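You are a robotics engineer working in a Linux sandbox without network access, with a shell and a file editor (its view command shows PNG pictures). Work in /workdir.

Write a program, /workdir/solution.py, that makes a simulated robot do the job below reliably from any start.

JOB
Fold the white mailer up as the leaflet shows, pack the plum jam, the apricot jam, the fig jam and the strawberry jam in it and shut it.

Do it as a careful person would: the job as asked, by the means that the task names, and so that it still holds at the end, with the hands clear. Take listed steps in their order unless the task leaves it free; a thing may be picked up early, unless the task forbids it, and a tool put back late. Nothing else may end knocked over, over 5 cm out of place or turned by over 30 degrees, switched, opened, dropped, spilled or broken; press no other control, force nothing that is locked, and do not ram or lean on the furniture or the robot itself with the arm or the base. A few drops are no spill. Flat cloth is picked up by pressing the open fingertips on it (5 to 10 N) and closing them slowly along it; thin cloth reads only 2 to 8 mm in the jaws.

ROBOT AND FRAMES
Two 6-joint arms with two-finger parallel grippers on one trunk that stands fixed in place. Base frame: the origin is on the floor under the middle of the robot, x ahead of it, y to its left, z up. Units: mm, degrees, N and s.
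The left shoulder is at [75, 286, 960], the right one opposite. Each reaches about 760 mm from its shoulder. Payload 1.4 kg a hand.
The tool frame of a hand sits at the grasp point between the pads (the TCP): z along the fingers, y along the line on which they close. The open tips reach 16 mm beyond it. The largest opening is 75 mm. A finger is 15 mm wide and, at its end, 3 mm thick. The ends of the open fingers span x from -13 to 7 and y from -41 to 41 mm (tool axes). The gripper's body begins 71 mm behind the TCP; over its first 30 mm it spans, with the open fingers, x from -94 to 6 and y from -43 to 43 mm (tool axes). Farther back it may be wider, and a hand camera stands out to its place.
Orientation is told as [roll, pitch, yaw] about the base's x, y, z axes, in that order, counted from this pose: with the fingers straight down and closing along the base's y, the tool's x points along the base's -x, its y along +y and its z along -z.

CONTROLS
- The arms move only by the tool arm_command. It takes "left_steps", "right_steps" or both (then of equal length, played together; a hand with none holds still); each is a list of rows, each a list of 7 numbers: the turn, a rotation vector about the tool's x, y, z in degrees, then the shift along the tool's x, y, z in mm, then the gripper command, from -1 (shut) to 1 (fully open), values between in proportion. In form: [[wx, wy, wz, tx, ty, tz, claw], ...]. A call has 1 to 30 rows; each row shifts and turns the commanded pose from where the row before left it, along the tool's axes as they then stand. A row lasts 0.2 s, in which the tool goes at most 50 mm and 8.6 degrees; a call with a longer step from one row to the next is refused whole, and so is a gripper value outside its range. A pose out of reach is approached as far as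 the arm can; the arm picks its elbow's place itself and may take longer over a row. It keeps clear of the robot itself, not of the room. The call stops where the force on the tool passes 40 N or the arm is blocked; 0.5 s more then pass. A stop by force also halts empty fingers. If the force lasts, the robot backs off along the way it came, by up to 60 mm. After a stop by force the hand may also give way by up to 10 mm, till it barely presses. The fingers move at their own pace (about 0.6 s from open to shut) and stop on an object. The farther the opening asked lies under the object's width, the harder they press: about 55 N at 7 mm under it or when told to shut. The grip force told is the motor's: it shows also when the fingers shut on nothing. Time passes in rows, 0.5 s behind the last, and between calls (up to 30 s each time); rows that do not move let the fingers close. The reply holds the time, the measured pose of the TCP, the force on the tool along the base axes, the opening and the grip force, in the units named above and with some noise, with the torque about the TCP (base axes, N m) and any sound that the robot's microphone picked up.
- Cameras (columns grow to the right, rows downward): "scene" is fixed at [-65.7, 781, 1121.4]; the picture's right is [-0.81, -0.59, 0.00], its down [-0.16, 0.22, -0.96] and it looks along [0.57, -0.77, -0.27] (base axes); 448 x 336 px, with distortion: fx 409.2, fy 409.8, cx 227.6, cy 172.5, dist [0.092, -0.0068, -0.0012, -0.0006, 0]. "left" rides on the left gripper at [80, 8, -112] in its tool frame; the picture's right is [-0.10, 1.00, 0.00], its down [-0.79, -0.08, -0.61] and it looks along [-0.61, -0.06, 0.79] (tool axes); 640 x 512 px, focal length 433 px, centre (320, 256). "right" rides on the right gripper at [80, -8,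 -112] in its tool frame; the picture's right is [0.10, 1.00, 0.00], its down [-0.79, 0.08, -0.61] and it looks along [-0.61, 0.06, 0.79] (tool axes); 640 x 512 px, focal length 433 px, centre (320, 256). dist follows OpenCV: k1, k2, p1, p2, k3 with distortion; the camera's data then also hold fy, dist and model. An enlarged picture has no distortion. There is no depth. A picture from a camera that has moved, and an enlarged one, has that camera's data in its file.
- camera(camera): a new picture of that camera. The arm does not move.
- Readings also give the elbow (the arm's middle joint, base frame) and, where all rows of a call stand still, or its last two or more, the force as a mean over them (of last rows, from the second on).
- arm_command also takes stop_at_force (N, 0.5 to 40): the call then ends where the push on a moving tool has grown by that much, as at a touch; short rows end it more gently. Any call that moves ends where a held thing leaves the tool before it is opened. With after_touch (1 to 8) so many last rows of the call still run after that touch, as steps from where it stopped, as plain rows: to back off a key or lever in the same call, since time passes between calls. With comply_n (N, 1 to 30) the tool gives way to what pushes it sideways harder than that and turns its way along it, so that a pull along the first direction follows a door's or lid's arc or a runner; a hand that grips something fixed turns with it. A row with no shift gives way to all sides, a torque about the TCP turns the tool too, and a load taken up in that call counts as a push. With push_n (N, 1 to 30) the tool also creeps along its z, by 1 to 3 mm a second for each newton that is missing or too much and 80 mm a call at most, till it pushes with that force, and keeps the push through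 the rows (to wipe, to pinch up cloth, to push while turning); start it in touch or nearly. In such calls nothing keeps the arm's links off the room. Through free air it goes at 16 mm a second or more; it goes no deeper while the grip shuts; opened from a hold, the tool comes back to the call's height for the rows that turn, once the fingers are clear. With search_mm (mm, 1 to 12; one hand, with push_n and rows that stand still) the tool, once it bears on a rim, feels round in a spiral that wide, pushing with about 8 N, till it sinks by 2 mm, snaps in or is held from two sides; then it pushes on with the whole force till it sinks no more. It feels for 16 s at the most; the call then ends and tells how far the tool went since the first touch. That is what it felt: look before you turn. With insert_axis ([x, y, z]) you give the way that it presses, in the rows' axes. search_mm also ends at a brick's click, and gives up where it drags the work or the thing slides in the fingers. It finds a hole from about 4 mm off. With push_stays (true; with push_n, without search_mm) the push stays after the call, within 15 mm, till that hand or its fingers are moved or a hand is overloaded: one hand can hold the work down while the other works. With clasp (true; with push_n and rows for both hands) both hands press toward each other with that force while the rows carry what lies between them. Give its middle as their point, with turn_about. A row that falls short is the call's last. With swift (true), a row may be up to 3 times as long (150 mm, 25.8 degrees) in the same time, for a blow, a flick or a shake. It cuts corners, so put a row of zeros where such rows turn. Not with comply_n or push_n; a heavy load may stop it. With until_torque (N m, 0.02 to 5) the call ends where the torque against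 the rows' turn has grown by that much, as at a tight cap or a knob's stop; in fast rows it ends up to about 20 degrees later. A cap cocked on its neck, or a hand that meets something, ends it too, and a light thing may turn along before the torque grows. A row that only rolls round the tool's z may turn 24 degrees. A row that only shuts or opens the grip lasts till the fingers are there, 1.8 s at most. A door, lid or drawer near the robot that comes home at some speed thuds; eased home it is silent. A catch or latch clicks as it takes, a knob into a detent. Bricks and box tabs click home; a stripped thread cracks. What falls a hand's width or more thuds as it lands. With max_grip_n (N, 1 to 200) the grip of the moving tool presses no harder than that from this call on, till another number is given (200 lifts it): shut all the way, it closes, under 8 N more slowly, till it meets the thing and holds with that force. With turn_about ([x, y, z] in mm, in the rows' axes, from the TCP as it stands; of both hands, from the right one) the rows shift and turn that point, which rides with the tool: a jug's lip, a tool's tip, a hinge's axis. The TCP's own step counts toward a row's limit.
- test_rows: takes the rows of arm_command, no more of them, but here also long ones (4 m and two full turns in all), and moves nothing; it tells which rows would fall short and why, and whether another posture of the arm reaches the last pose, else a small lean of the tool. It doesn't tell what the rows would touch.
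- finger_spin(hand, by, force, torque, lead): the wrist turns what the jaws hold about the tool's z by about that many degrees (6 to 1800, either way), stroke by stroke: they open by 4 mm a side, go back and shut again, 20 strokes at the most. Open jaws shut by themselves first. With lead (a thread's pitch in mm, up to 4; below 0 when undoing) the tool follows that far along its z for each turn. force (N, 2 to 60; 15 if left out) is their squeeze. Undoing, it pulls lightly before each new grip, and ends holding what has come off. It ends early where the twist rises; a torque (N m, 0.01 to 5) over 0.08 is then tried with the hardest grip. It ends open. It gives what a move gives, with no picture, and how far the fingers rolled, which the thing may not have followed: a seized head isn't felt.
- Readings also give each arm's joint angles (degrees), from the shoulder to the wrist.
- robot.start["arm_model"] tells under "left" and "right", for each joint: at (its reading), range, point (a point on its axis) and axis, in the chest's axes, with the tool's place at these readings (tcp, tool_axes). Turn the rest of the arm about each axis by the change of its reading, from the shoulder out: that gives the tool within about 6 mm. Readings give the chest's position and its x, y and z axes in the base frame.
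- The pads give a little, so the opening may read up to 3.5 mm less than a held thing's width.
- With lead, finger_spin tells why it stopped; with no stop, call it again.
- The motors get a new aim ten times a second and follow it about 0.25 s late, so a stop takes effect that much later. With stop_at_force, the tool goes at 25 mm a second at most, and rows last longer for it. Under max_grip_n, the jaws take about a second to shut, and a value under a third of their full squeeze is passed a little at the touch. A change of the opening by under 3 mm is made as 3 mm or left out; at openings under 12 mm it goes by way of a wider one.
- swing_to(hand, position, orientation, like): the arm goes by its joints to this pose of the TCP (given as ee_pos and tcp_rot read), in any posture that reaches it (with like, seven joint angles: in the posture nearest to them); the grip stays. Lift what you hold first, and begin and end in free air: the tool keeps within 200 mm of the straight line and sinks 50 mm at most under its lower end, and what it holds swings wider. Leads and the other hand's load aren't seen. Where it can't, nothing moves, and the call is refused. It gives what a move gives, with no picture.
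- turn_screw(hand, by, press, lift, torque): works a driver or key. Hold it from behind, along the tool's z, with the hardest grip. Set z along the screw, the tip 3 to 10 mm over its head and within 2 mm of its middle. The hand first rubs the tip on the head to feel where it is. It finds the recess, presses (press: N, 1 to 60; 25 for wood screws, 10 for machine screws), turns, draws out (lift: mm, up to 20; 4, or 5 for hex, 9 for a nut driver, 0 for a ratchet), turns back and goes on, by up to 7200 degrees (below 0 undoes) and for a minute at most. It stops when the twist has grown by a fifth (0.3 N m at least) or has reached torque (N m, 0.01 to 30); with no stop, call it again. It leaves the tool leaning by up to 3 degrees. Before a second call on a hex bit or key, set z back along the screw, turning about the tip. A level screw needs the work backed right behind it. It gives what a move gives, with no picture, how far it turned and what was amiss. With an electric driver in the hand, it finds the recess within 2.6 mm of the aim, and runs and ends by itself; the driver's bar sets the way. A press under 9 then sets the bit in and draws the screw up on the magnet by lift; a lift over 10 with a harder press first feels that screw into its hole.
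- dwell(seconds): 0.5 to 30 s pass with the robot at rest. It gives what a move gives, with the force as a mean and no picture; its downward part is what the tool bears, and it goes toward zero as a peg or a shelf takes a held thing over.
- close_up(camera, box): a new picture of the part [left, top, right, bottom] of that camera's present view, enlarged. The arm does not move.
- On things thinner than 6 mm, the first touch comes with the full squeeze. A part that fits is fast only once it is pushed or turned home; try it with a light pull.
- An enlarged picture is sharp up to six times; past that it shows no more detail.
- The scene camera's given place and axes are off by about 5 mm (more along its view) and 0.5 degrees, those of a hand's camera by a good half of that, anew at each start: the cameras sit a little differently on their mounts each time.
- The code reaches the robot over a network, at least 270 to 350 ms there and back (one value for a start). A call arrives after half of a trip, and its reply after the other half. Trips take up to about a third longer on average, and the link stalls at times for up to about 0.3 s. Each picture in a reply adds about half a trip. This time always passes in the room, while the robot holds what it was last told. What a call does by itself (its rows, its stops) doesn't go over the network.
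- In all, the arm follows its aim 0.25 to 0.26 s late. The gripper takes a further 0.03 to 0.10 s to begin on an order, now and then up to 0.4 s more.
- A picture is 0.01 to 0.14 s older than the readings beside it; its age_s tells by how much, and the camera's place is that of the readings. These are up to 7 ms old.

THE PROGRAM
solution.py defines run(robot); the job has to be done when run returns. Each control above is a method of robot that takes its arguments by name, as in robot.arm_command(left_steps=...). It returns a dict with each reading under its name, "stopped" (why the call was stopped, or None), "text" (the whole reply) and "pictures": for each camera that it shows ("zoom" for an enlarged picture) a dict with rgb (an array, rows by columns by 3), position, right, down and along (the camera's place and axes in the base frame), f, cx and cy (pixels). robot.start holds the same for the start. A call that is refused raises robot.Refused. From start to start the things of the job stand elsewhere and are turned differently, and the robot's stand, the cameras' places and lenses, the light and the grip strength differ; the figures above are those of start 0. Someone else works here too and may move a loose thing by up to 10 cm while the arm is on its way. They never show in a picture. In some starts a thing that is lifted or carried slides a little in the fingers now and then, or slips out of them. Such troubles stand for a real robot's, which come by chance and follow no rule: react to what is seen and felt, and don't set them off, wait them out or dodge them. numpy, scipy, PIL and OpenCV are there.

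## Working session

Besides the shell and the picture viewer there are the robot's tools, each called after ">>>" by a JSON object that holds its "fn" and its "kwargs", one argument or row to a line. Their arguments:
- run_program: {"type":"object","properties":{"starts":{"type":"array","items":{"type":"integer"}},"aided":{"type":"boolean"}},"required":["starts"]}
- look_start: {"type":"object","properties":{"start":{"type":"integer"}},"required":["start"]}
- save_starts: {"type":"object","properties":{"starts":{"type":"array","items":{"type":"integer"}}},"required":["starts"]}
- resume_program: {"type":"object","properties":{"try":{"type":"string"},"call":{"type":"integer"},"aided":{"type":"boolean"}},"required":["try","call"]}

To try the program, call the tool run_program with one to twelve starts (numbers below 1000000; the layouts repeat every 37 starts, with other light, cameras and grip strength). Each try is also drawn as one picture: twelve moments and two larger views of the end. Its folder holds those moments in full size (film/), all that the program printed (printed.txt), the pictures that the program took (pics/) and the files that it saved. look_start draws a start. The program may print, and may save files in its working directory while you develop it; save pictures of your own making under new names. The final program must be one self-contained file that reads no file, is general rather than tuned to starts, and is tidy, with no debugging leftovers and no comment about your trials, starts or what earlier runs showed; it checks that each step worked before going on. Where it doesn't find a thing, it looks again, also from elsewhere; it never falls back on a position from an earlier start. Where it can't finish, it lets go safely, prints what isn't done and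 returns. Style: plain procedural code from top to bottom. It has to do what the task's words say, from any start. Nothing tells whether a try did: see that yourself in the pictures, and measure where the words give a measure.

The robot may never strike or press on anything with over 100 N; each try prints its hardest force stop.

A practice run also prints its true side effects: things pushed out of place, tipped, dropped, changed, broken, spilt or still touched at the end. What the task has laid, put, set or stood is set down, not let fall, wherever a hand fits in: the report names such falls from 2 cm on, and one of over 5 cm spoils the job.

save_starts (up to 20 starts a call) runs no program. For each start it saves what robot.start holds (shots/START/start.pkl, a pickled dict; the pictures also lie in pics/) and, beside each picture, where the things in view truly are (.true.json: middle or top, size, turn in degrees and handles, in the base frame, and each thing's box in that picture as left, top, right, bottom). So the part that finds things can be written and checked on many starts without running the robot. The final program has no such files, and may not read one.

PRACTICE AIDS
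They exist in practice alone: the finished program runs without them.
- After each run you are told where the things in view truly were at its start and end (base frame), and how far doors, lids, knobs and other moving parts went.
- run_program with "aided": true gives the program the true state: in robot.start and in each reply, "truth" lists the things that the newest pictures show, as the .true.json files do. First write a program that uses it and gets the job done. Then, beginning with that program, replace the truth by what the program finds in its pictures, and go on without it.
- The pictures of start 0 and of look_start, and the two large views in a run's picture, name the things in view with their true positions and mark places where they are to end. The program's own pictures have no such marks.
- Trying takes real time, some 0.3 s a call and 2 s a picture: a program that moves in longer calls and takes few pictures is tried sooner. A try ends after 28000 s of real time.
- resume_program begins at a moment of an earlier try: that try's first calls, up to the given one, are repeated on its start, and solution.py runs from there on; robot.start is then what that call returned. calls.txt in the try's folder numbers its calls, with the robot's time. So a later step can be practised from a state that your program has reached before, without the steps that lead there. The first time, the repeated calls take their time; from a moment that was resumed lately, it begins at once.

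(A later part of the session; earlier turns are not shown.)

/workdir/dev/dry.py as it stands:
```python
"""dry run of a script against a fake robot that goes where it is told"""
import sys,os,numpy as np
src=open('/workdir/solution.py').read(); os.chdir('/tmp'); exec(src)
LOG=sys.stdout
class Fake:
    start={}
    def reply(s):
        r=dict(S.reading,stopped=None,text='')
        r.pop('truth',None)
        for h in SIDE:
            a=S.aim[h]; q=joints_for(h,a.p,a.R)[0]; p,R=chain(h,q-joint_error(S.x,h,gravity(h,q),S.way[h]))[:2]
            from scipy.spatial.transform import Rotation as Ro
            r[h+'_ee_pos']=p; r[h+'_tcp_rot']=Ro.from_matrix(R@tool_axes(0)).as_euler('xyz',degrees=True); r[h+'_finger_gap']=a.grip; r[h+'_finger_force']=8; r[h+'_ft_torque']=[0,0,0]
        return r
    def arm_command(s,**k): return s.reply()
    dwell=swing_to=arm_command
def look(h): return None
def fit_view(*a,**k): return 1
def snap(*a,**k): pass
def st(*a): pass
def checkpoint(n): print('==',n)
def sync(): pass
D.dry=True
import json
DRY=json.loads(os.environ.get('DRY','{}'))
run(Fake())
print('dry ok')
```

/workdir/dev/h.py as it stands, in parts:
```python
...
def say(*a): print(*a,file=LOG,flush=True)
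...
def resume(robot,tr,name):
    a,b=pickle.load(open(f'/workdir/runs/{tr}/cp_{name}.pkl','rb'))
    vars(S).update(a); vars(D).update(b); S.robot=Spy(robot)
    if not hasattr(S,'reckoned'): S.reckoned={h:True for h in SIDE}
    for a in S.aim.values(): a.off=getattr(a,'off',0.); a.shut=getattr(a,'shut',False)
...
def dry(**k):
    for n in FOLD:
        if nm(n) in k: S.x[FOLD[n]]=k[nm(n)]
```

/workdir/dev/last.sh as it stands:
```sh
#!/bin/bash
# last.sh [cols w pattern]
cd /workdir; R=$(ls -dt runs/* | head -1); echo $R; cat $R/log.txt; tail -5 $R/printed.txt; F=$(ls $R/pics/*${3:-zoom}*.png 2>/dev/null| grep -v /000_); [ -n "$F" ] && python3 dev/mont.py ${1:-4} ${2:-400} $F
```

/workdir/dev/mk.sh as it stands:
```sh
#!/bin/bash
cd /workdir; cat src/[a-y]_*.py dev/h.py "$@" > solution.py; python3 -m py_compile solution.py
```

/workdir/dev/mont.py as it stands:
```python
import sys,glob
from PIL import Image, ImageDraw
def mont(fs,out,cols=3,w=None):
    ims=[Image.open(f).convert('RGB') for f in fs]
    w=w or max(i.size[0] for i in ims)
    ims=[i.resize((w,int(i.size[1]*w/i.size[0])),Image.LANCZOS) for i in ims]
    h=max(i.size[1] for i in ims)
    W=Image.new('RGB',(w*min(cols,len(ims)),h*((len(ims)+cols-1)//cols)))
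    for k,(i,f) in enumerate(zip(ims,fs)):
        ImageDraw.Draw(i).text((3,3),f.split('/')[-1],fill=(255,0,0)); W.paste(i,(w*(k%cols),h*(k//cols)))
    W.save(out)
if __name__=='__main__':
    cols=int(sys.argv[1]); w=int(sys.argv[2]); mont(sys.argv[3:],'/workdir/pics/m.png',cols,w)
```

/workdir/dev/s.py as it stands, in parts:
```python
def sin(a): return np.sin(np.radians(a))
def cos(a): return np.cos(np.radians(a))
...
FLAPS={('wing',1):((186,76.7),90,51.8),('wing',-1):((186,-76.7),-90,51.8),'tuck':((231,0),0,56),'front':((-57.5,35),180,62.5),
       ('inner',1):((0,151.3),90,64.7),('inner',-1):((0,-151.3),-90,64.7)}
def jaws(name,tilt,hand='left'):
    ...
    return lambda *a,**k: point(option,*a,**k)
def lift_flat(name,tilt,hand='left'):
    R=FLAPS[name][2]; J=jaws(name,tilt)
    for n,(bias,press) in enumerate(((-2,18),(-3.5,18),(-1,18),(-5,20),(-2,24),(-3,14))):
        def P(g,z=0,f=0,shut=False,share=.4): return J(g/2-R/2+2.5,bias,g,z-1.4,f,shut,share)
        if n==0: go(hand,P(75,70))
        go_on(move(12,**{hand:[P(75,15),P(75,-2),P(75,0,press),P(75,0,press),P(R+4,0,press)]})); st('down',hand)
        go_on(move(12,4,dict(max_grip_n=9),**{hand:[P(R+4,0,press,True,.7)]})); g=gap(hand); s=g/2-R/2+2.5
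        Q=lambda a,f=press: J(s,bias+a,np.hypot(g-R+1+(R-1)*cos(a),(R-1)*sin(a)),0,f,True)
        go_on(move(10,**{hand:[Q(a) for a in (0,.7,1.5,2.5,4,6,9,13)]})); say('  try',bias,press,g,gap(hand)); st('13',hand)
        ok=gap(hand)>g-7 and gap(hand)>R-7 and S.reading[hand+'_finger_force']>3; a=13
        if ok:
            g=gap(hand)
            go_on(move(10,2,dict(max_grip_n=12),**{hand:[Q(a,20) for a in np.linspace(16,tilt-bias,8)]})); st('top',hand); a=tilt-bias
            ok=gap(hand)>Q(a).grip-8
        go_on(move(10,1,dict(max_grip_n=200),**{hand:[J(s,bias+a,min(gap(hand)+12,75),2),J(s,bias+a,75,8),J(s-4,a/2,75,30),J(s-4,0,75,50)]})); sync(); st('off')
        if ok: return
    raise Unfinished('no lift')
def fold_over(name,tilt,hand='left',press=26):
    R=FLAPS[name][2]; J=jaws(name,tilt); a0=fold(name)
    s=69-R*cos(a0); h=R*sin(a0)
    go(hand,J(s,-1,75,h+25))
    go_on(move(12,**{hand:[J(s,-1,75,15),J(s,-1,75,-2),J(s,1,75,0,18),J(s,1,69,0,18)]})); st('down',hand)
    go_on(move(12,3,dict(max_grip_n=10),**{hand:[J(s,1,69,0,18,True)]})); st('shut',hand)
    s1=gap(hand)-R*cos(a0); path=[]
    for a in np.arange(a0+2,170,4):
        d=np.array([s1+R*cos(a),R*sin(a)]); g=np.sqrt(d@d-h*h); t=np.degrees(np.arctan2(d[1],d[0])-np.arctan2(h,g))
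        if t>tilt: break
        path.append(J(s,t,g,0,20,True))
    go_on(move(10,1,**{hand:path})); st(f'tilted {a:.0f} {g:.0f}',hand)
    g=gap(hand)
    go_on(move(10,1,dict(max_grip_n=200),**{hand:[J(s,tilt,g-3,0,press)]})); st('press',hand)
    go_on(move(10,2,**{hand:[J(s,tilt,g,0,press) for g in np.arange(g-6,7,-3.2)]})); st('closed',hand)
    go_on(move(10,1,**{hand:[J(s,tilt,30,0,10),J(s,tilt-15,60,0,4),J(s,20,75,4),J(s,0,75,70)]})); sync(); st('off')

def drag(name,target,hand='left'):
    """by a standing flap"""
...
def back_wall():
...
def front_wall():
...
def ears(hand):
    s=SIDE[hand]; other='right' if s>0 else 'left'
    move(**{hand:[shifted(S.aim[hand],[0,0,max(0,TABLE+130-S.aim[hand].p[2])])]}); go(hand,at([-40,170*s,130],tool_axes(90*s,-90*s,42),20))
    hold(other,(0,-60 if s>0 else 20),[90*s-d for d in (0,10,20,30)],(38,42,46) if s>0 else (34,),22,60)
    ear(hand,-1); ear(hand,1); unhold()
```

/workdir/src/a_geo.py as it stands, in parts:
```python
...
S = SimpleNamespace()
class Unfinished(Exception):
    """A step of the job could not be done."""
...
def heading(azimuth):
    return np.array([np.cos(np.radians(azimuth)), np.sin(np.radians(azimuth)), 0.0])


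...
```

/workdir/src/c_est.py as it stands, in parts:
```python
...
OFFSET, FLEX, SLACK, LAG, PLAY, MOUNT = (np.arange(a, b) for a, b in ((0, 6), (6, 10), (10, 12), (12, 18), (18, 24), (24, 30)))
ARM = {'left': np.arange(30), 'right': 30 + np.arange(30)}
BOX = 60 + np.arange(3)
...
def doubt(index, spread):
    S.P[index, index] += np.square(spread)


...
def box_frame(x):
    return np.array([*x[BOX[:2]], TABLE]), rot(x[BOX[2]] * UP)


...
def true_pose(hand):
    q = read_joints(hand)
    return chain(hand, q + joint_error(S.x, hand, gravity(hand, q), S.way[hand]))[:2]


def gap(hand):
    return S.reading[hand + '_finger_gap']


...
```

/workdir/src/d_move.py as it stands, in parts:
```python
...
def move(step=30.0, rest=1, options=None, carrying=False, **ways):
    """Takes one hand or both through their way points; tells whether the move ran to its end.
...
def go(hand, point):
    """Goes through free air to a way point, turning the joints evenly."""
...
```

>>> {"fn": "resume_program", "kwargs": {
  "try": "033_start35",
  "call": 69,
  "aided": true
}}

```text
start 35: the program ran to its end; ended at 421 s after 65 calls; force stops 1, the hardest at 40 N; side effects: dining table is still touched; picture: runs/037_start35/film.png
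truly, at the start (base frame, mm): white mailer middle [388.0, 149.0, 771.0], turned -86.0 degrees; plum jam middle [497.0, -108.0, 799.0], turned -120.0 degrees; white mailer inside top [392.0, 149.0, 773.0], turned -86.0 degrees; apricot jam middle [443.0, -167.0, 799.0], turned -144.0 degrees; fig jam middle [502.0, -221.0, 799.0], turned -120.0 degrees; strawberry jam middle [556.0, -162.0, 799.0], turned -144.0 degrees; white mailer front wall middle [300.0, 142.0, 771.0], turned to 0.0 degrees (shut 90.0, open 0.0); white mailer right front ear middle [309.0, 32.0, 771.0], turned to -0.0 degrees (shut 90.0, open 0.0); white mailer right inner wall middle [402.0, -40.0, 771.0], turned to 0.0 degrees (shut 90.0, open 0.0); white mailer right wall top middle [400.0, -6.0, 771.0], turned to 0.0 degrees (shut 90.0, open 0.0); white mailer right outer wall middle [397.0, 29.0, 771.0], turned to -0.0 degrees (shut 90.0, open 0.0); jam tray middle [499.0, -164.0, 776.0], turned -132.0 degrees; white mailer left front ear middle [293.0, 252.0, 771.0], turned to -0.0 degrees (shut 90.0, open 0.0); white mailer left outer wall middle [379.0, 268.0, 771.0], turned to -0.0 degrees (shut 90.0, open 0.0); white mailer back wall middle [477.0, 155.0, 771.0], turned to -0.0 degrees (shut 90.0, open 0.0); white mailer right back ear middle [484.0, 45.0, 771.0], turned to 0.0 degrees (shut 90.0, open 0.0)
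truly, at the end (base frame, mm): white mailer middle [395.0, 187.0, 772.0], turned -86.0 degrees; white mailer inside top [399.0, 187.0, 773.0], turned -86.0 degrees; apricot jam middle [443.0, -167.0, 799.0], turned -144.0 degrees; strawberry jam middle [556.0, -162.0, 799.0], turned -144.0 degrees; white mailer right inner wall middle [410.0, -2.0, 772.0], turned to 0.1 degrees (shut 90.0, open 0.0); white mailer right wall top middle [407.0, 33.0, 772.0], turned to -0.1 degrees (shut 90.0, open 0.0); white mailer right outer wall middle [404.0, 67.0, 772.0], turned to 0.0 degrees (shut 90.0, open 0.0); white mailer right front ear middle [316.0, 70.0, 772.0], turned to 0.6 degrees (shut 90.0, open 0.0); white mailer right back ear middle [491.0, 83.0, 772.0], turned to 0.3 degrees (shut 90.0, open 0.0); jam tray middle [499.0, -164.0, 776.0], turned -132.0 degrees; white mailer front wall middle [307.0, 180.0, 772.0], turned to 0.0 degrees (shut 90.0, open 0.0); white mailer back wall middle [484.0, 194.0, 772.0], turned to -0.0 degrees (shut 90.0, open 0.0); white mailer right lid wing middle [577.0, 124.0, 795.0], turned to 91.6 degrees (shut 90.0, open 0.0); white mailer lid middle [571.0, 200.0, 771.0], turned to 0.0 degrees (shut 90.0, open 0.0); white mailer tuck flap middle [621.0, 204.0, 799.0], turned to 102.1 degrees (shut 90.0, open 0.0); white mailer left outer wall middle [386.0, 307.0, 772.0], turned to 0.0 degrees (shut 90.0, open 0.0)
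truly, parts that move: white mailer front wall turns from 90 (shut) to 0 (open) degrees: 0 at the start, 0 to 0 on the way, 0 at the end; white mailer right front ear turns from 90 (shut) to 0 (open) degrees: -0 at the start, -0 to 0.7 on the way, 0.6 at the end; white mailer right inner wall turns from 90 (shut) to 0 (open) degrees: 0 at the start, 0 to 1.7 on the way, 0.1 at the end; white mailer right wall top turns from 90 (shut) to 0 (open) degrees: 0 at the start, -0.5 to 2 on the way, -0.1 at the end; white mailer right outer wall turns from 90 (shut) to 0 (open) degrees: -0 at the start, -0 to 4.2 on the way, 0 at the end; white mailer left front ear turns from 90 (shut) to 0 (open) degrees: -0 at the start, -0 to 0.8 on the way, 0.8 at the end; white mailer left outer wall turns from 90 (shut) to 0 (open) degrees: -0 at the start, -0.1 to 0.1 on the way, 0 at the end; white mailer back wall turns from 90 (shut) to 0 (open) degrees: -0 at the start, -0.2 to 0.2 on the way, -0 at the end
```

```bash
cd /workdir; dev/last.sh 3 420
```

```text
runs/037_start35
drag (-1, -15)
73 grip l [184.9  76.9  18.5] e [-1.1  0.2 -3.5] F [ 2.9 -1.6  0.3] g 2.8 7 iR=2? tR=2? oR=4? wL=90 wR=76 B[402. 139.   7.]
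74 dragged l [124.  187.3  22.3] e [-1.3 -0.9 -1.7] F [ 2.3 -0.5 -0.5] g 2.2 30 iR=2? tR=2? oR=4? wL=89 wR=76 B[367. 193.  24.] tilt1 z774.0
75 off iR=2? tR=2? oR=4? wL=80 wR=76 B[366. 193.  24.]
wL option (-1, -15)
77 down 58 l [180.5  57.8   1.1] e [-5.5  0.8 -4.7] F [ 0.7  0.  11. ] g 75.0 0 iR=2? tR=2? oR=4? wL=80 wR=76 B[366. 193.  24.]
78 half l [182.5  32.3   9.9] e [-3.5 -3.4 -6.7] F [-0.6  1.7 21.2] g 39.5 0 iR=2? tR=2? wL=138 wR=76 B[366. 193.  24.]
79 peak l [181.5  27.8   2.6] e [-4.5 -0.6 -5.9] F [ 0.8 -0.5 22.3] g 19.9 0 iR=2? tR=2? wL=167 wR=76 B[366. 193.  24.]
80 off iR=2? tR=2? wL=94 wR=76 B[366. 194.  24.]
wR option (1, 20)
82 down 55 l [180.  -58.5   1.1] e [-6.   1.2 -5. ] F [ 0.6 -0.8 16.3] g 75.0 0 wL=94 wR=76 B[366. 194.  24.]
83 half l [175.2 -32.8   7. ] e [-10.8   4.7  -9.5] F [-0.6  0.4 22.5] g 38.6 0 wL=94 wR=134 B[366. 193.  24.]
   near 84 {'l body-wL': -1}
84 peak l [175.5 -26.2   0.3] e [-10.5   3.6  -8.4] F [ 1.2 -0.8 20.3] g 17.4 0 wL=94 wR=166 B[366. 193.  24.]
85 off wL=94 wR=92 B[367. 194.  24.]
drag (-1, -5)
88 grip l [185.8  77.3  21.2] e [-0.2  0.6 -0.8] F [ 3.6 -0.7  3.8] g 2.2 31 wL=90 wR=92 B[368. 195.  24.]
89 dragged l [131.5 150.2  22. ] e [-1.5  1.4 -2. ] F [ 1.6 -0.1 -0.6] g 2.2 31 wL=89 wR=92 B[363. 193.  49.]
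90 off wL=89 wR=92 B[364. 193.  49.]
== checkpoint w call 90
tuck option (-1, -5)
92 down l [255.7  31.4  -3.3] e [-1.5  1.4 -4. ] F [ 3.  -2.1 19.4] g 62.4 13 wL=89 wR=92 B[363. 192.  49.]
  try -2 18 60.5 59.9
94 13 l [254.4  31.3   4.4] e [-2.1  1.3 -4.7] F [ 2.4 -1.3 16.4] g 59.9 8 wL=89 wR=92 tuck=15 B[362. 192.  49.]
95 top l [238.8  35.1  19.8] e [-4.9  5.1 -7.3] F [ 0.5 -0.1 19.4] g 52.6 12 wL=89 wR=92 tuck=57 B[361. 188.  49.]
96 off wL=89 wR=92 tuck=26 B[360. 187.  49.]
tuck option (-1, 0)
98 down l [248.8  28.   -1.2] e [ 0.9 -2.  -4.6] F [ 2.1 -2.2 16.4] g 70.6 9 wL=89 wR=92 tuck=26 B[360. 187.  50.]
99 shut l [248.7  28.1  -1.7] e [ 0.8 -1.9 -5.1] F [-2.1  1.4 17.4] g 70.6 8 wL=89 wR=92 tuck=26 B[360. 187.  50.]
100 tilted 103 50 l [225.9  30.9  17.9] e [-2.4  0.9 -6.1] F [ 2.3 -0.9 18.8] g 48.4 7 wL=89 wR=92 tuck=80 B[350. 175.  50.]
101 press l [224.4  31.7  17.7] e [-2.1  1.7 -4.1] F [ 2.7  0.5 24. ] g 45.9 12 wL=89 wR=92 tuck=82 B[350. 175.  50.]
102 closed l [210.7  33.5  -0.6] e [-4.6  3.5 -6.8] F [ 0.  -1.6 25.1] g 8.7 17 wL=89 wR=92 tuck=156 B[364. 191.  49.]
103 off wL=89 wR=92 tuck=85 B[367. 193.  49.]
tuck option (-1, -5)
105 down 56 l [211.8  30.7   0.9] e [-0.9  0.7 -4.2] F [ 2.  -1.4 14.1] g 75.0 0 wL=89 wR=92 tuck=85 B[367. 193.  49.]
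106 half l [184.1  35.3   8.3] e [-5.5  5.3 -7.3] F [ 1.3 -0.7 21.7] g 36.1 0 wL=89 wR=92 tuck=141 B[368. 194.  49.]
107 peak l [180.1  33.9   1.3] e [-0.4  3.9 -2.1] F [-3.7 -2.5 25.2] g 10.4 1 wL=89 wR=92 tuck=172 B[368. 195.  49.]
108 off wL=89 wR=92 tuck=100 B[374. 202.  49.]
tuck option (-1, -5)
110 down 62 l [206.7  32.    1.1] e [-0.5  2.  -4. ] F [ 1.6 -1.1 12.4] g 75.0 0 wL=89 wR=92 tuck=100 B[374. 202.  49.]
111 half l [180.1  35.9   9.2] e [-5.9  5.9 -7.2] F [ 1.2 -0.  21.5] g 40.3 0 wL=89 wR=92 tuck=140 B[374. 202.  49.]
112 peak l [178.   34.3   1. ] e [ 0.3  4.3 -2.4] F [-1.7 -0.  25.8] g 16.0 0 wL=89 wR=92 tuck=172 B[374. 202.  49.]
113 off wL=89 wR=92 tuck=102 B[378. 206.  48.]
== checkpoint t call 113
drag (-1, -15)
116 grip l [185.   78.2  18.9] e [-1.   1.5 -3.1] F [ 1.2 -0.7  0.5] g 2.2 31 wL=89 wR=92 tuck=102 B[378. 206.  48.]
117 dragged l [184.7 -91.9  25.4] e [-1.3 -1.4  1.4] F [-1.7  3.9 -0.2] g 2.2 31 wL=88 wR=92 tuck=102 B[391. 190.   5.] tilt1 z775.0
118 off wL=88 wR=92 tuck=102 B[390. 190.   5.]
iL option (-1, 0)
120 down l [ -3.4 183.9  -2.6] e [-3.4  2.1 -2.7] F [ 1.4  0.5 18.4] g 70.3 8 wL=88 wR=92? tuck=102 B[390. 190.   5.]
  try -2 18 70.3 63.0
122 13 l [ -2.7 184.8   6.4] e [-2.7  3.7 -3.2] F [ 0.7  1.7 11. ] g 63.0 6 tL=6 iL=8 wL=88 wR=92? tuck=102 B[390. 188.   5.]
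123 off wL=88 wR=92? tuck=102 B[392. 185.   5.]
124 down l [ -3.3 186.6  -2.7] e [-3.3  4.8 -2. ] F [ 2.  -1.5 20. ] g 68.0 0 wL=88 wR=92? tuck=102 B[392. 185.   5.]
  try -3.5 18 63.3 60.8
126 13 l [ -2.8 187.2   5.5] e [-2.8  5.8 -2.7] F [ 1.5  2.6 12.9] g 60.8 8 tL=2 iL=11 wL=88 wR=92? tuck=102 B[391. 185.   4.]
127 top l [ -1.9 169.   23.8] e [-1.9  0.8 -4.7] F [-1.8  6.3 13.4] g 56.0 10 tL=2 iL=55 wL=88 wR=92? tuck=102 B[393. 180.   5.]
128 off iL=24 wL=88 wR=92? tuck=102 B[394. 178.   5.]
iR option (1, 5)
130 down l [  -5.4 -184.6   -0.7] e [-5.4 -2.7 -1.2] F [ 1.5  2.9 22.2] g 68.3 0 iL=24? wL=88? wR=92 tuck=102? B[394. 178.   5.]
  try -2 18 58.5 32.2
132 13 l [  -5.2 -174.8    3.1] e [-5.2  6.6 -5.8] F [ 1.8 -1.1 14.3] g 32.2 0 iL=24? wL=88? wR=92 tuck=102? B[394. 178.   5.]
133 off iL=24? wL=88? wR=92 tuck=102? B[395. 186.   4.]
   !! 134 stopped in row 14 (left hand): the force on the tool passed its limit at 40 N (the reading [1.5, 1.5, 6.4] [-1.0, -0.1, -0.5]
UNFINISHED stopped
```

```bash
cd /workdir; python3 - <<'E'
s=open('dev/s.py').read()
a=s.index('def lift_flat'); b=s.index('def fold_over')
s=s[:a]+'''def lift_flat(name,tilt,hand='left'):
    R=FLAPS[name][2]; J=jaws(name,tilt,hand)
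    for n,(bias,press) in enumerate(((-3,16),(-4.5,16),(-2,16),(-6,18),(-3,22),(-1,16))):
        def P(g,z=0,f=0,shut=False,share=.4): return J(g/2-R/2+2.5,bias,g,z-1.4,f,shut,share)
        go(hand,P(75,70 if n==0 else 45)); a=0; s=2.5
        ok=move(12,1,dict(max_grip_n=9),**{hand:[P(75,15),P(75,-2),P(75,0,press),P(75,0,press)]}); st('down',hand)
        ok=ok and move(12,1,**{hand:[P(R+4,0,press)]+[P(R+4,0,press,True,.7)]*2}); g=gap(hand); s=max(g/2-R/2+2.5,0)
        Q=lambda a,f=press: J(s,bias+a,np.hypot(g-R+1+(R-1)*cos(a),(R-1)*sin(a)),0,f,True)
        ok=ok and move(10,**{hand:[Q(a) for a in (0,.7,1.5,2.2,3,4,6,9,14)]}); say('  try',bias,press,g,gap(hand)); st('13',hand)
        ok=ok and gap(hand)>R-12 and S.reading[hand+'_finger_force']>3; a=13
        if ok:
            g=gap(hand); R=min(R,g-1); s=max(g-R-2,0)
            ok=move(10,2,dict(max_grip_n=12),**{hand:[Q(a,20) for a in np.linspace(16,tilt-bias,8)]}); st('top',hand); a=tilt-bias
            ok=ok and gap(hand)>Q(a).grip-10
        move(10,1,dict(max_grip_n=200),**{hand:[J(s,bias+a,min(gap(hand)+12,75),2),J(s,bias+a,75,8),J(s-4,a/2,75,30),J(s-4,0,75,50)]}); sync(); st('off')
        if ok: return
        R=FLAPS[name][2]
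    raise Unfinished('no lift')
'''+s[b:]
open('dev/s.py','w').write(s)
E
cat > dev/e8.py <<'E'
def run(robot):
    resume(robot,'037_start35','t'); sync()
    try:
        drag(('wing',1),(400,200,5))
        lift_flat(('inner',1),46); lift_flat(('inner',-1),46); dry(iL=13,iR=13,tL=10,tR=10); snap(200,(60,0,30)); checkpoint('s')
        back_wall(); snap(200); checkpoint('back')
        lift_flat('front',38); dry(front=14); checkpoint('f0'); front_wall(); snap(200); checkpoint('front')
        ears('left'); snap(150); checkpoint('earsL'); ears('right'); snap(150); checkpoint('ears')
    except Unfinished as e: say('UNFINISHED',e)
E
dev/mk.sh dev/s.py dev/e8.py; python3 dev/dry.py | tail -2
```

```text
UNFINISHED the left arm cannot reach where it has to go
dry ok
```

>>> {"fn": "resume_program", "kwargs": {
  "try": "037_start35",
  "call": 113,
  "aided": true
}}

```text
start 35: the program ran to its end; ended at 475 s after 41 calls; force stops 0; side effects: none; picture: runs/038_start35/film.png
truly, at the start (base frame, mm): white mailer middle [388.0, 149.0, 771.0], turned -86.0 degrees; plum jam middle [497.0, -108.0, 799.0], turned -120.0 degrees; white mailer inside top [392.0, 149.0, 773.0], turned -86.0 degrees; apricot jam middle [443.0, -167.0, 799.0], turned -144.0 degrees; fig jam middle [502.0, -221.0, 799.0], turned -120.0 degrees; strawberry jam middle [556.0, -162.0, 799.0], turned -144.0 degrees; white mailer front wall middle [300.0, 142.0, 771.0], turned to 0.0 degrees (shut 90.0, open 0.0); white mailer right front ear middle [309.0, 32.0, 771.0], turned to -0.0 degrees (shut 90.0, open 0.0); white mailer right inner wall middle [402.0, -40.0, 771.0], turned to 0.0 degrees (shut 90.0, open 0.0); white mailer right wall top middle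 [400.0, -6.0, 771.0], turned to 0.0 degrees (shut 90.0, open 0.0); white mailer right outer wall middle [397.0, 29.0, 771.0], turned to -0.0 degrees (shut 90.0, open 0.0); jam tray middle [499.0, -164.0, 776.0], turned -132.0 degrees; white mailer left front ear middle [293.0, 252.0, 771.0], turned to -0.0 degrees (shut 90.0, open 0.0); white mailer left outer wall middle [379.0, 268.0, 771.0], turned to -0.0 degrees (shut 90.0, open 0.0); white mailer back wall middle [477.0, 155.0, 771.0], turned to -0.0 degrees (shut 90.0, open 0.0); white mailer right back ear middle [484.0, 45.0, 771.0], turned to 0.0 degrees (shut 90.0, open 0.0)
truly, at the end (base frame, mm): white mailer middle [411.0, 261.0, 772.0], turned -89.0 degrees; plum jam middle [497.0, -108.0, 799.0], turned -120.0 degrees; white mailer inside top [415.0, 261.0, 773.0], turned -89.0 degrees; apricot jam middle [443.0, -167.0, 799.0], turned -144.0 degrees; fig jam middle [502.0, -221.0, 799.0], turned -120.0 degrees; white mailer right inner wall middle [414.0, 72.0, 772.0], turned to 0.3 degrees (shut 90.0, open 0.0); white mailer right wall top middle [413.0, 106.0, 772.0], turned to -0.2 degrees (shut 90.0, open 0.0); white mailer right outer wall middle [413.0, 141.0, 772.0], turned to 0.0 degrees (shut 90.0, open 0.0); white mailer right front ear middle [325.0, 149.0, 772.0], turned to 0.6 degrees (shut 90.0, open 0.0); white mailer right back ear middle [500.0, 151.0, 772.0], turned to 0.3 degrees (shut 90.0, open 0.0); white mailer right lid wing middle [589.0, 186.0, 795.0], turned to 91.5 degrees (shut 90.0, open 0.0); white mailer front wall middle [323.0, 260.0, 772.0], turned to 0.0 degrees (shut 90.0, open 0.0); white mailer back wall middle [501.0, 262.0, 772.0], turned to -0.0 degrees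 (shut 90.0, open 0.0); jam tray middle [499.0, -164.0, 776.0], turned -132.0 degrees; white mailer lid middle [588.0, 263.0, 772.0], turned to 0.0 degrees (shut 90.0, open 0.0); white mailer tuck flap middle [638.0, 263.0, 799.0], turned to 101.9 degrees (shut 90.0, open 0.0)
truly, parts that move: white mailer front wall turns from 90 (shut) to 0 (open) degrees: 0 at the start, 0 to 0 on the way, 0 at the end; white mailer right front ear turns from 90 (shut) to 0 (open) degrees: -0 at the start, -0 to 0.7 on the way, 0.6 at the end; white mailer right inner wall turns from 90 (shut) to 0 (open) degrees: 0 at the start, -0.3 to 1.7 on the way, 0.3 at the end; white mailer right wall top turns from 90 (shut) to 0 (open) degrees: 0 at the start, -0.5 to 2 on the way, -0.2 at the end; white mailer right outer wall turns from 90 (shut) to 0 (open) degrees: -0 at the start, -0.1 to 4.2 on the way, 0 at the end; white mailer left front ear turns from 90 (shut) to 0 (open) degrees: -0 at the start, -0 to 0.8 on the way, 0.8 at the end; white mailer left outer wall turns from 90 (shut) to 0 (open) degrees: -0 at the start, -0.1 to 0.1 on the way, 0 at the end; white mailer back wall turns from 90 (shut) to 0 (open) degrees: -0 at the start, -0.2 to 0.3 on the way, -0 at the end
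```

```bash
cd /workdir; dev/last.sh 3 420
```

```text
runs/038_start35
drag (-1, -15)
116 grip l [187.3  77.3  19.9] e [ 1.3  0.6 -2.1] F [-0.3  0.4  1.6] g 2.2 31 wL=89 wR=92 tuck=102 B[379. 205.  48.]
117 dragged l [191.4 -98.7  25.3] e [-1.2 -0.8  1.3] F [-2.7  2.7 -0.3] g 2.2 30 wL=88 wR=92 tuck=102 B[398. 190.   5.] tilt1 z775.0
118 off wL=88 wR=92 tuck=102 B[397. 190.   5.]
iL option (-1, 0)
120 down l [ -3.2 183.5  -1.9] e [-3.2  1.7 -1.3] F [-1.3 -2.7 18.2] g 74.5 0 wL=88 wR=92? tuck=102 B[397. 190.   5.]
  try -3 16 66.1 65.5
122 13 l [ -3.  184.8   6.4] e [-3.   3.7 -2.9] F [ 1.5  1.1 14.4] g 65.5 6 tL=8 iL=8 wL=88 wR=92? tuck=102 B[397. 190.   5.]
123 top l [ -2.1 175.   21.6] e [-2.1  0.7 -5.1] F [-1.7  3.  12.3] g 56.0 10 tL=3 iL=46 wL=88 wR=92? tuck=102 B[398. 187.   5.]
124 off iL=19 wL=88 wR=92? tuck=102 B[399. 185.   5.]
iR option (1, 5)
126 down l [  -5.1 -181.7   -0. ] e [-5.1  0.1  0.2] F [-0.8  4.6 21.3] g 74.5 0 iL=19? wL=88? wR=92 tuck=102? B[399. 185.   5.]
  try -3 16 54.3 12.3
128 13 l [  -4.7 -175.1    2. ] e [-4.7  3.7 -6.5] F [-0.6 -0.7  6.1] g 12.3 0 iL=19? wL=88? wR=92 tuck=102? B[399. 184.   5.]
129 off iL=19? wL=88? wR=92 tuck=102? B[402. 203.   4.]
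131 down l [  -3.7 -180.6    0.8] e [-3.7  1.1  2.1] F [-0.6  4.9 22.7] g 74.5 0 iL=19? wL=88? wR=92 tuck=102? B[402. 203.   4.]
  try -4.5 16 47.9 0.0
133 13 l [  -2.2 -176.4    1. ] e [-2.2 -0.5 -6.3] F [ 1.5 -1.9  7.8] g 0.0 5 iL=19? wL=88? wR=92 tuck=102? B[402. 202.   4.]
134 off iL=19? wL=88? wR=92 tuck=102? B[405. 221.   3.]
136 down l [  -4.7 -181.7   -0.3] e [-4.7  0.2 -0.8] F [-1.1  3.6 17.8] g 74.2 0 iL=19? wL=88? wR=92 tuck=102? B[405. 221.   3.]
  try -2 16 60.2 17.1
138 13 l [  -4.9 -173.4    2.5] e [-4.9  7.9 -7.1] F [0.7 0.5 7.1] g 17.1 0 iL=19? wL=88? wR=92 tuck=102? B[404. 219.   3.]
139 off iL=19? wL=88? wR=92 tuck=102? B[405. 229.   2.]
141 down l [  -4.4 -180.5    1.1] e [-4.4  1.2  3.4] F [ 0.8  4.8 28. ] g 74.2 0 iL=19? wL=88? wR=92 tuck=102? B[405. 228.   2.]
  try -6 18 37.0 0.0
143 13 l [  -2.1 -179.4    0.7] e [-2.1 -8.4 -5.2] F [ 1.1 -4.   7.2] g 0.0 0 iL=19? wL=88? wR=92 tuck=102? B[406. 234.   2.]
144 off iL=19? wL=88? wR=92 tuck=102? B[409. 252.   2.]
146 down l [  -4.4 -181.5   -1.2] e [-4.4  0.3 -0.9] F [-0.2  5.  26. ] g 74.5 0 iL=19? wL=88? wR=92 tuck=102? B[409. 252.   2.]
  try -3 22 58.8 24.1
148 13 l [  -4.1 -175.9    2. ] e [-4.1  5.1 -6.9] F [ 0.1 -0.  12. ] g 24.1 0 iL=19? wL=88? wR=92 tuck=102? B[409. 251.   2.]
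149 off iL=19? wL=88? wR=92 tuck=102? B[411. 257.   1.]
151 down l [  -3.  -181.    -0.8] e [-3.   0.8 -1.8] F [-1.5  2.1 15.8] g 74.5 0 iL=19? wL=88? wR=92 tuck=102? B[411. 257.   1.]
  try -1 16 61.0 14.6
153 13 l [  -3.7 -172.4    2.6] e [-3.7  8.7 -7.6] F [1.4 1.1 4.4] g 14.6 0 iL=19? wL=88? wR=92 tuck=102? B[411. 252.   1.]
154 off iL=19? wL=88? wR=92 tuck=102? B[411. 261.   1.]
UNFINISHED no lift
```

View /workdir/pics/m.png

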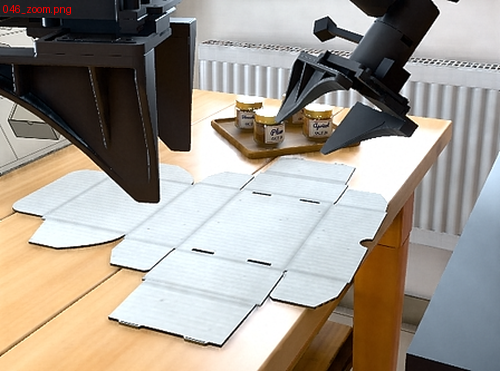

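```bash
cd /workdir; cat > dev/e10.py <<'E'
def tilt_of(h,out):
    R=true_pose(h)[1]; A=box_frame(S.x)[1]; y=R[:,1]@A; y=y*np.sign(y@heading(out)); return round(float(np.degrees(np.arcsin(y[2]))),1)
def run(robot):
    resume(robot,'038_start35','t') if 0 else resume(robot,'037_start35','t'); sync(); h='left'
    drag(('wing',1),(400,200,5)); checkpoint('d')
    for name in (('inner',-1),('inner',1),'front'):
        R=FLAPS[name][2]; out=FLAPS[name][1]; J=jaws(name,46,h); bias=-3
        def P(g,z=0,f=0,shut=False,share=.4): return J(g/2-R/2+2.5,bias,g,z-1.4,f,shut,share)
        go(h,P(75,70)); a=tilt_of(h,out); doubt(BOX,[3,3,1]); fit_view(look(h)); say('hover',a,tilt_of(h,out))
        move(12,1,**{h:[P(75,15)]}); a=tilt_of(h,out); keep=S.x,S.P; fit_view(look(h)); say('low',a,tilt_of(h,out)); S.x,S.P=keep
        for f in (6,16):
            move(12,1,**{h:[P(75,-2),P(75,0,f),P(75,0,f)]}); st('down',h); a=tilt_of(h,out); keep=S.x,S.P; S.P=S.P.copy(); doubt(ARM[h][PLAY],[1]*6); fit_view(look(h)); say('pressed',f,a,tilt_of(h,out)); st('down',h); S.x,S.P=keep
        move(12,1,**{h:[P(75,70)]})
E
dev/mk.sh dev/s.py dev/e10.py; python3 dev/dry.py | tail -2
```

```text
pressed 16 -3.0 -3.0
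dry ok
```

>>> {"fn": "resume_program", "kwargs": {
  "try": "037_start35",
  "call": 113,
  "aided": true
}}

```text
start 35: the program ran to its end; ended at 417 s after 32 calls; force stops 0; side effects: none; picture: runs/039_start35/film.png
truly, at the start (base frame, mm): white mailer middle [388.0, 149.0, 771.0], turned -86.0 degrees; plum jam middle [497.0, -108.0, 799.0], turned -120.0 degrees; white mailer inside top [392.0, 149.0, 773.0], turned -86.0 degrees; apricot jam middle [443.0, -167.0, 799.0], turned -144.0 degrees; fig jam middle [502.0, -221.0, 799.0], turned -120.0 degrees; strawberry jam middle [556.0, -162.0, 799.0], turned -144.0 degrees; white mailer front wall middle [300.0, 142.0, 771.0], turned to 0.0 degrees (shut 90.0, open 0.0); white mailer right front ear middle [309.0, 32.0, 771.0], turned to -0.0 degrees (shut 90.0, open 0.0); white mailer right inner wall middle [402.0, -40.0, 771.0], turned to 0.0 degrees (shut 90.0, open 0.0); white mailer right wall top middle [400.0, -6.0, 771.0], turned to 0.0 degrees (shut 90.0, open 0.0); white mailer right outer wall middle [397.0, 29.0, 771.0], turned to -0.0 degrees (shut 90.0, open 0.0); jam tray middle [499.0, -164.0, 776.0], turned -132.0 degrees; white mailer left front ear middle [293.0, 252.0, 771.0], turned to -0.0 degrees (shut 90.0, open 0.0); white mailer left outer wall middle [379.0, 268.0, 771.0], turned to -0.0 degrees (shut 90.0, open 0.0); white mailer back wall middle [477.0, 155.0, 771.0], turned to -0.0 degrees (shut 90.0, open 0.0); white mailer right back ear middle [484.0, 45.0, 771.0], turned to 0.0 degrees (shut 90.0, open 0.0)
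truly, at the end (base frame, mm): white mailer middle [403.0, 190.0, 772.0], turned -85.0 degrees; white mailer inside top [407.0, 190.0, 773.0], turned -85.0 degrees; apricot jam middle [443.0, -167.0, 799.0], turned -144.0 degrees; fig jam middle [502.0, -221.0, 799.0], turned -120.0 degrees; white mailer front wall middle [315.0, 183.0, 772.0], turned to 0.1 degrees (shut 90.0, open 0.0); white mailer left front ear middle [307.0, 293.0, 772.0], turned to 0.8 degrees (shut 90.0, open 0.0); white mailer left outer wall middle [394.0, 310.0, 772.0], turned to 0.0 degrees (shut 90.0, open 0.0); white mailer left wall top middle [391.0, 344.0, 772.0], turned to 0.3 degrees (shut 90.0, open 0.0); white mailer right front ear middle [325.0, 73.0, 772.0], turned to 0.7 degrees (shut 90.0, open 0.0); white mailer left inner wall middle [388.0, 378.0, 772.0], turned to 0.3 degrees (shut 90.0, open 0.0); white mailer back wall middle [492.0, 197.0, 772.0], turned to -0.0 degrees (shut 90.0, open 0.0); white mailer left back ear middle [482.0, 307.0, 772.0], turned to 0.9 degrees (shut 90.0, open 0.0); white mailer right back ear middle [500.0, 87.0, 772.0], turned to 0.3 degrees (shut 90.0, open 0.0); white mailer left lid wing middle [574.0, 281.0, 795.0], turned to 88.1 degrees (shut 90.0, open 0.0); white mailer lid middle [579.0, 204.0, 772.0], turned to 0.0 degrees (shut 90.0, open 0.0); white mailer right lid wing middle [586.0, 128.0, 795.0], turned to 91.7 degrees (shut 90.0, open 0.0)
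truly, parts that move: white mailer front wall turns from 90 (shut) to 0 (open) degrees: 0 at the start, 0 to 0.1 on the way, 0.1 at the end; white mailer right front ear turns from 90 (shut) to 0 (open) degrees: -0 at the start, -0 to 0.7 on the way, 0.7 at the end; white mailer right inner wall turns from 90 (shut) to 0 (open) degrees: 0 at the start, 0 to 0.8 on the way, 0.8 at the end; white mailer right wall top turns from 90 (shut) to 0 (open) degrees: 0 at the start, 0 to 0.7 on the way, 0.6 at the end; white mailer right outer wall turns from 90 (shut) to 0 (open) degrees: -0 at the start, -0 to 0.1 on the way, -0 at the end; white mailer left front ear turns from 90 (shut) to 0 (open) degrees: -0 at the start, -0 to 0.9 on the way, 0.8 at the end; white mailer left outer wall turns from 90 (shut) to 0 (open) degrees: -0 at the start, -0.2 to -0 on the way, 0 at the end; white mailer back wall turns from 90 (shut) to 0 (open) degrees: -0 at the start, -0 to 0.4 on the way, -0 at the end
```

```bash
cd /workdir; dev/last.sh 3 420 left | cut -c1-130; R=$(ls -dt runs/* | head -1); python3 dev/mont.py 3 400 $(ls $R/pics/*left*.png | tail -12 | sed -n '1p;2p;4p;5p;8p;9p')
```

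```text
runs/039_start35
drag (-1, -15)
116 grip l [185.1  78.3  18.5] e [-0.9  1.6 -3.5] F [0.3 0.1 0.6] g 2.2 31 wL=90 wR=92 tuck=102 B[378. 206.  48.]
117 dragged l [191.4 -99.7  25.7] e [-1.2 -1.7  1.7] F [-0.3 -0.1  0.1] g 2.2 30 wL=88 wR=92 tuck=102 B[402. 189.   5.] tilt1 z775
118 off wL=88 wR=92 tuck=102 B[401. 189.   5.]
== checkpoint d call 118
iR option (1, 0)
120 fit l 0.89 hand in box moved [-1.1  1.6 -2.6] box [402.3 195.6   5.2] true [401. 189.   5.]
hover -3.3 -3.6
122 fit l 0.88 hand in box moved [0.5 0.4 1.9] box [402.1 195.1   5.2] true [401. 189.   5.]
low -2.8 -2.5
123 down l [  -3.3 -181.8   -2.5] e [-3.3 -0.  -1.9] F [ 1.8 -0.6  9.4] g 74.8 0 wL=88? wR=92 tuck=102? B[401. 189.   5.]
124 fit l 0.85 hand in box moved [1.4 1.4 2.5] box [402.2 195.5   5.2] true [401. 189.   5.]
pressed 6 -3.1 -2.9
124 down l [  -2.  -180.5   -0.1] e [-2.   1.3  0.5] F [ 1.8 -0.6  9.4] g 74.8 0 wL=88? wR=92 tuck=102? B[401. 189.   5.]
125 down l [  -4.5 -182.7   -4.5] e [-4.5 -0.9 -3.9] F [ 1.2  1.7 16.7] g 74.8 0 wL=88? wR=92 tuck=102? B[401. 189.   5.]
126 fit l 0.85 hand in box moved [2.5 2.1 3.8] box [402.2 195.5   5.2] true [401. 189.   5.]
pressed 16 -2.5 -2.4
126 down l [  -1.9 -180.6   -0.7] e [-2.   1.1 -0.1] F [ 1.2  1.7 16.7] g 74.8 0 wL=88? wR=92 tuck=102? B[401. 189.   5.]
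iL option (-1, 0)
129 fit l 0.88 hand in box moved [ 4.  -4.6  0.7] box [400.1 199.    5.6] true [401. 189.   5.]
hover -2.7 -2.8
131 fit l 0.8 hand in box moved [1.3 0.3 0.1] box [399.  198.5   5.6] true [401. 189.   5.]
low -3.1 -3.1
132 down l [ -3.2 182.   -1. ] e [-3.2  0.2 -0.4] F [-1.3 -0.5  8.2] g 74.8 0 wL=88 wR=92? tuck=102 B[401. 189.   5.]
133 fit l 0.86 hand in box moved [0.5 0.3 1.3] box [399.5 198.8   5.7] true [401. 189.   5.]
pressed 6 -2.9 -3.0
133 down l [ -2.7 182.2   0.3] e [-3.5  0.3  0.9] F [-1.3 -0.5  8.2] g 74.8 0 wL=88 wR=92? tuck=102 B[401. 189.   5.]
134 down l [ -3.8 183.4  -2.2] e [-3.8  1.6 -1.6] F [-0.2 -2.2 17.2] g 74.5 0 wL=88 wR=92? tuck=102 B[401. 189.   5.]
135 fit l 0.87 hand in box moved [ 1.1 -0.9  2.3] box [399.4 198.8   5.7] true [401. 189.   5.]
pressed 16 -2.6 -2.9
135 down l [ -2.8 182.5   0.1] e [-3.7  0.5  0.7] F [-0.2 -2.2 17.2] g 74.5 0 wL=88 wR=92? tuck=102 B[401. 189.   5.]
front option (-1, 35)
138 fit l 0.9 hand in box moved [0.8 3.  0.4] box [400.4 196.4   5.7] true [401. 189.   5.]
hover -3.3 -3.4
140 fit l 0.73 hand in box moved [-1.  -0.1  0. ] box [400.5 196.1   5.5] true [401. 189.   5.]
low -3.0 -2.9
141 down l [-89.8  34.    3. ] e [-2.9 -1.   1.3] F [-0.6 -0.7  3.5] g 75.0 0 wL=88? wR=92? tuck=102? B[404. 185.   5.]
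142 fit l 0.78 hand in box moved [-3.4  2.6  0.5] box [400.6 196.2   5.7] true [404. 185.   5.]
pressed 6 -2.7 -2.6
142 down l [-93.1  36.7   3.4] e [-6.   1.4  1.7] F [-0.6 -0.7  3.5] g 75.0 0 wL=88? wR=92? tuck=102? B[404. 185.   5.]
143 down l [-89.8  35.5   0.8] e [-2.9  0.5 -0.9] F [ 0.4 -1.1 10.5] g 75.0 0 wL=88? wR=92? tuck=102? B[404. 185.   5.]
144 fit l 0.85 hand in box moved [-3.4  1.9  1.3] box [400.7 196.3   5.8] true [404. 185.   5.]
pressed 16 -3.4 -3.4
144 down l [-93.2  37.4   2.1] e [-6.1  2.2  0.4] F [ 0.4 -1.1 10.5] g 75.0 0 wL=88? wR=92? tuck=102? B[404. 185.   5.]
```

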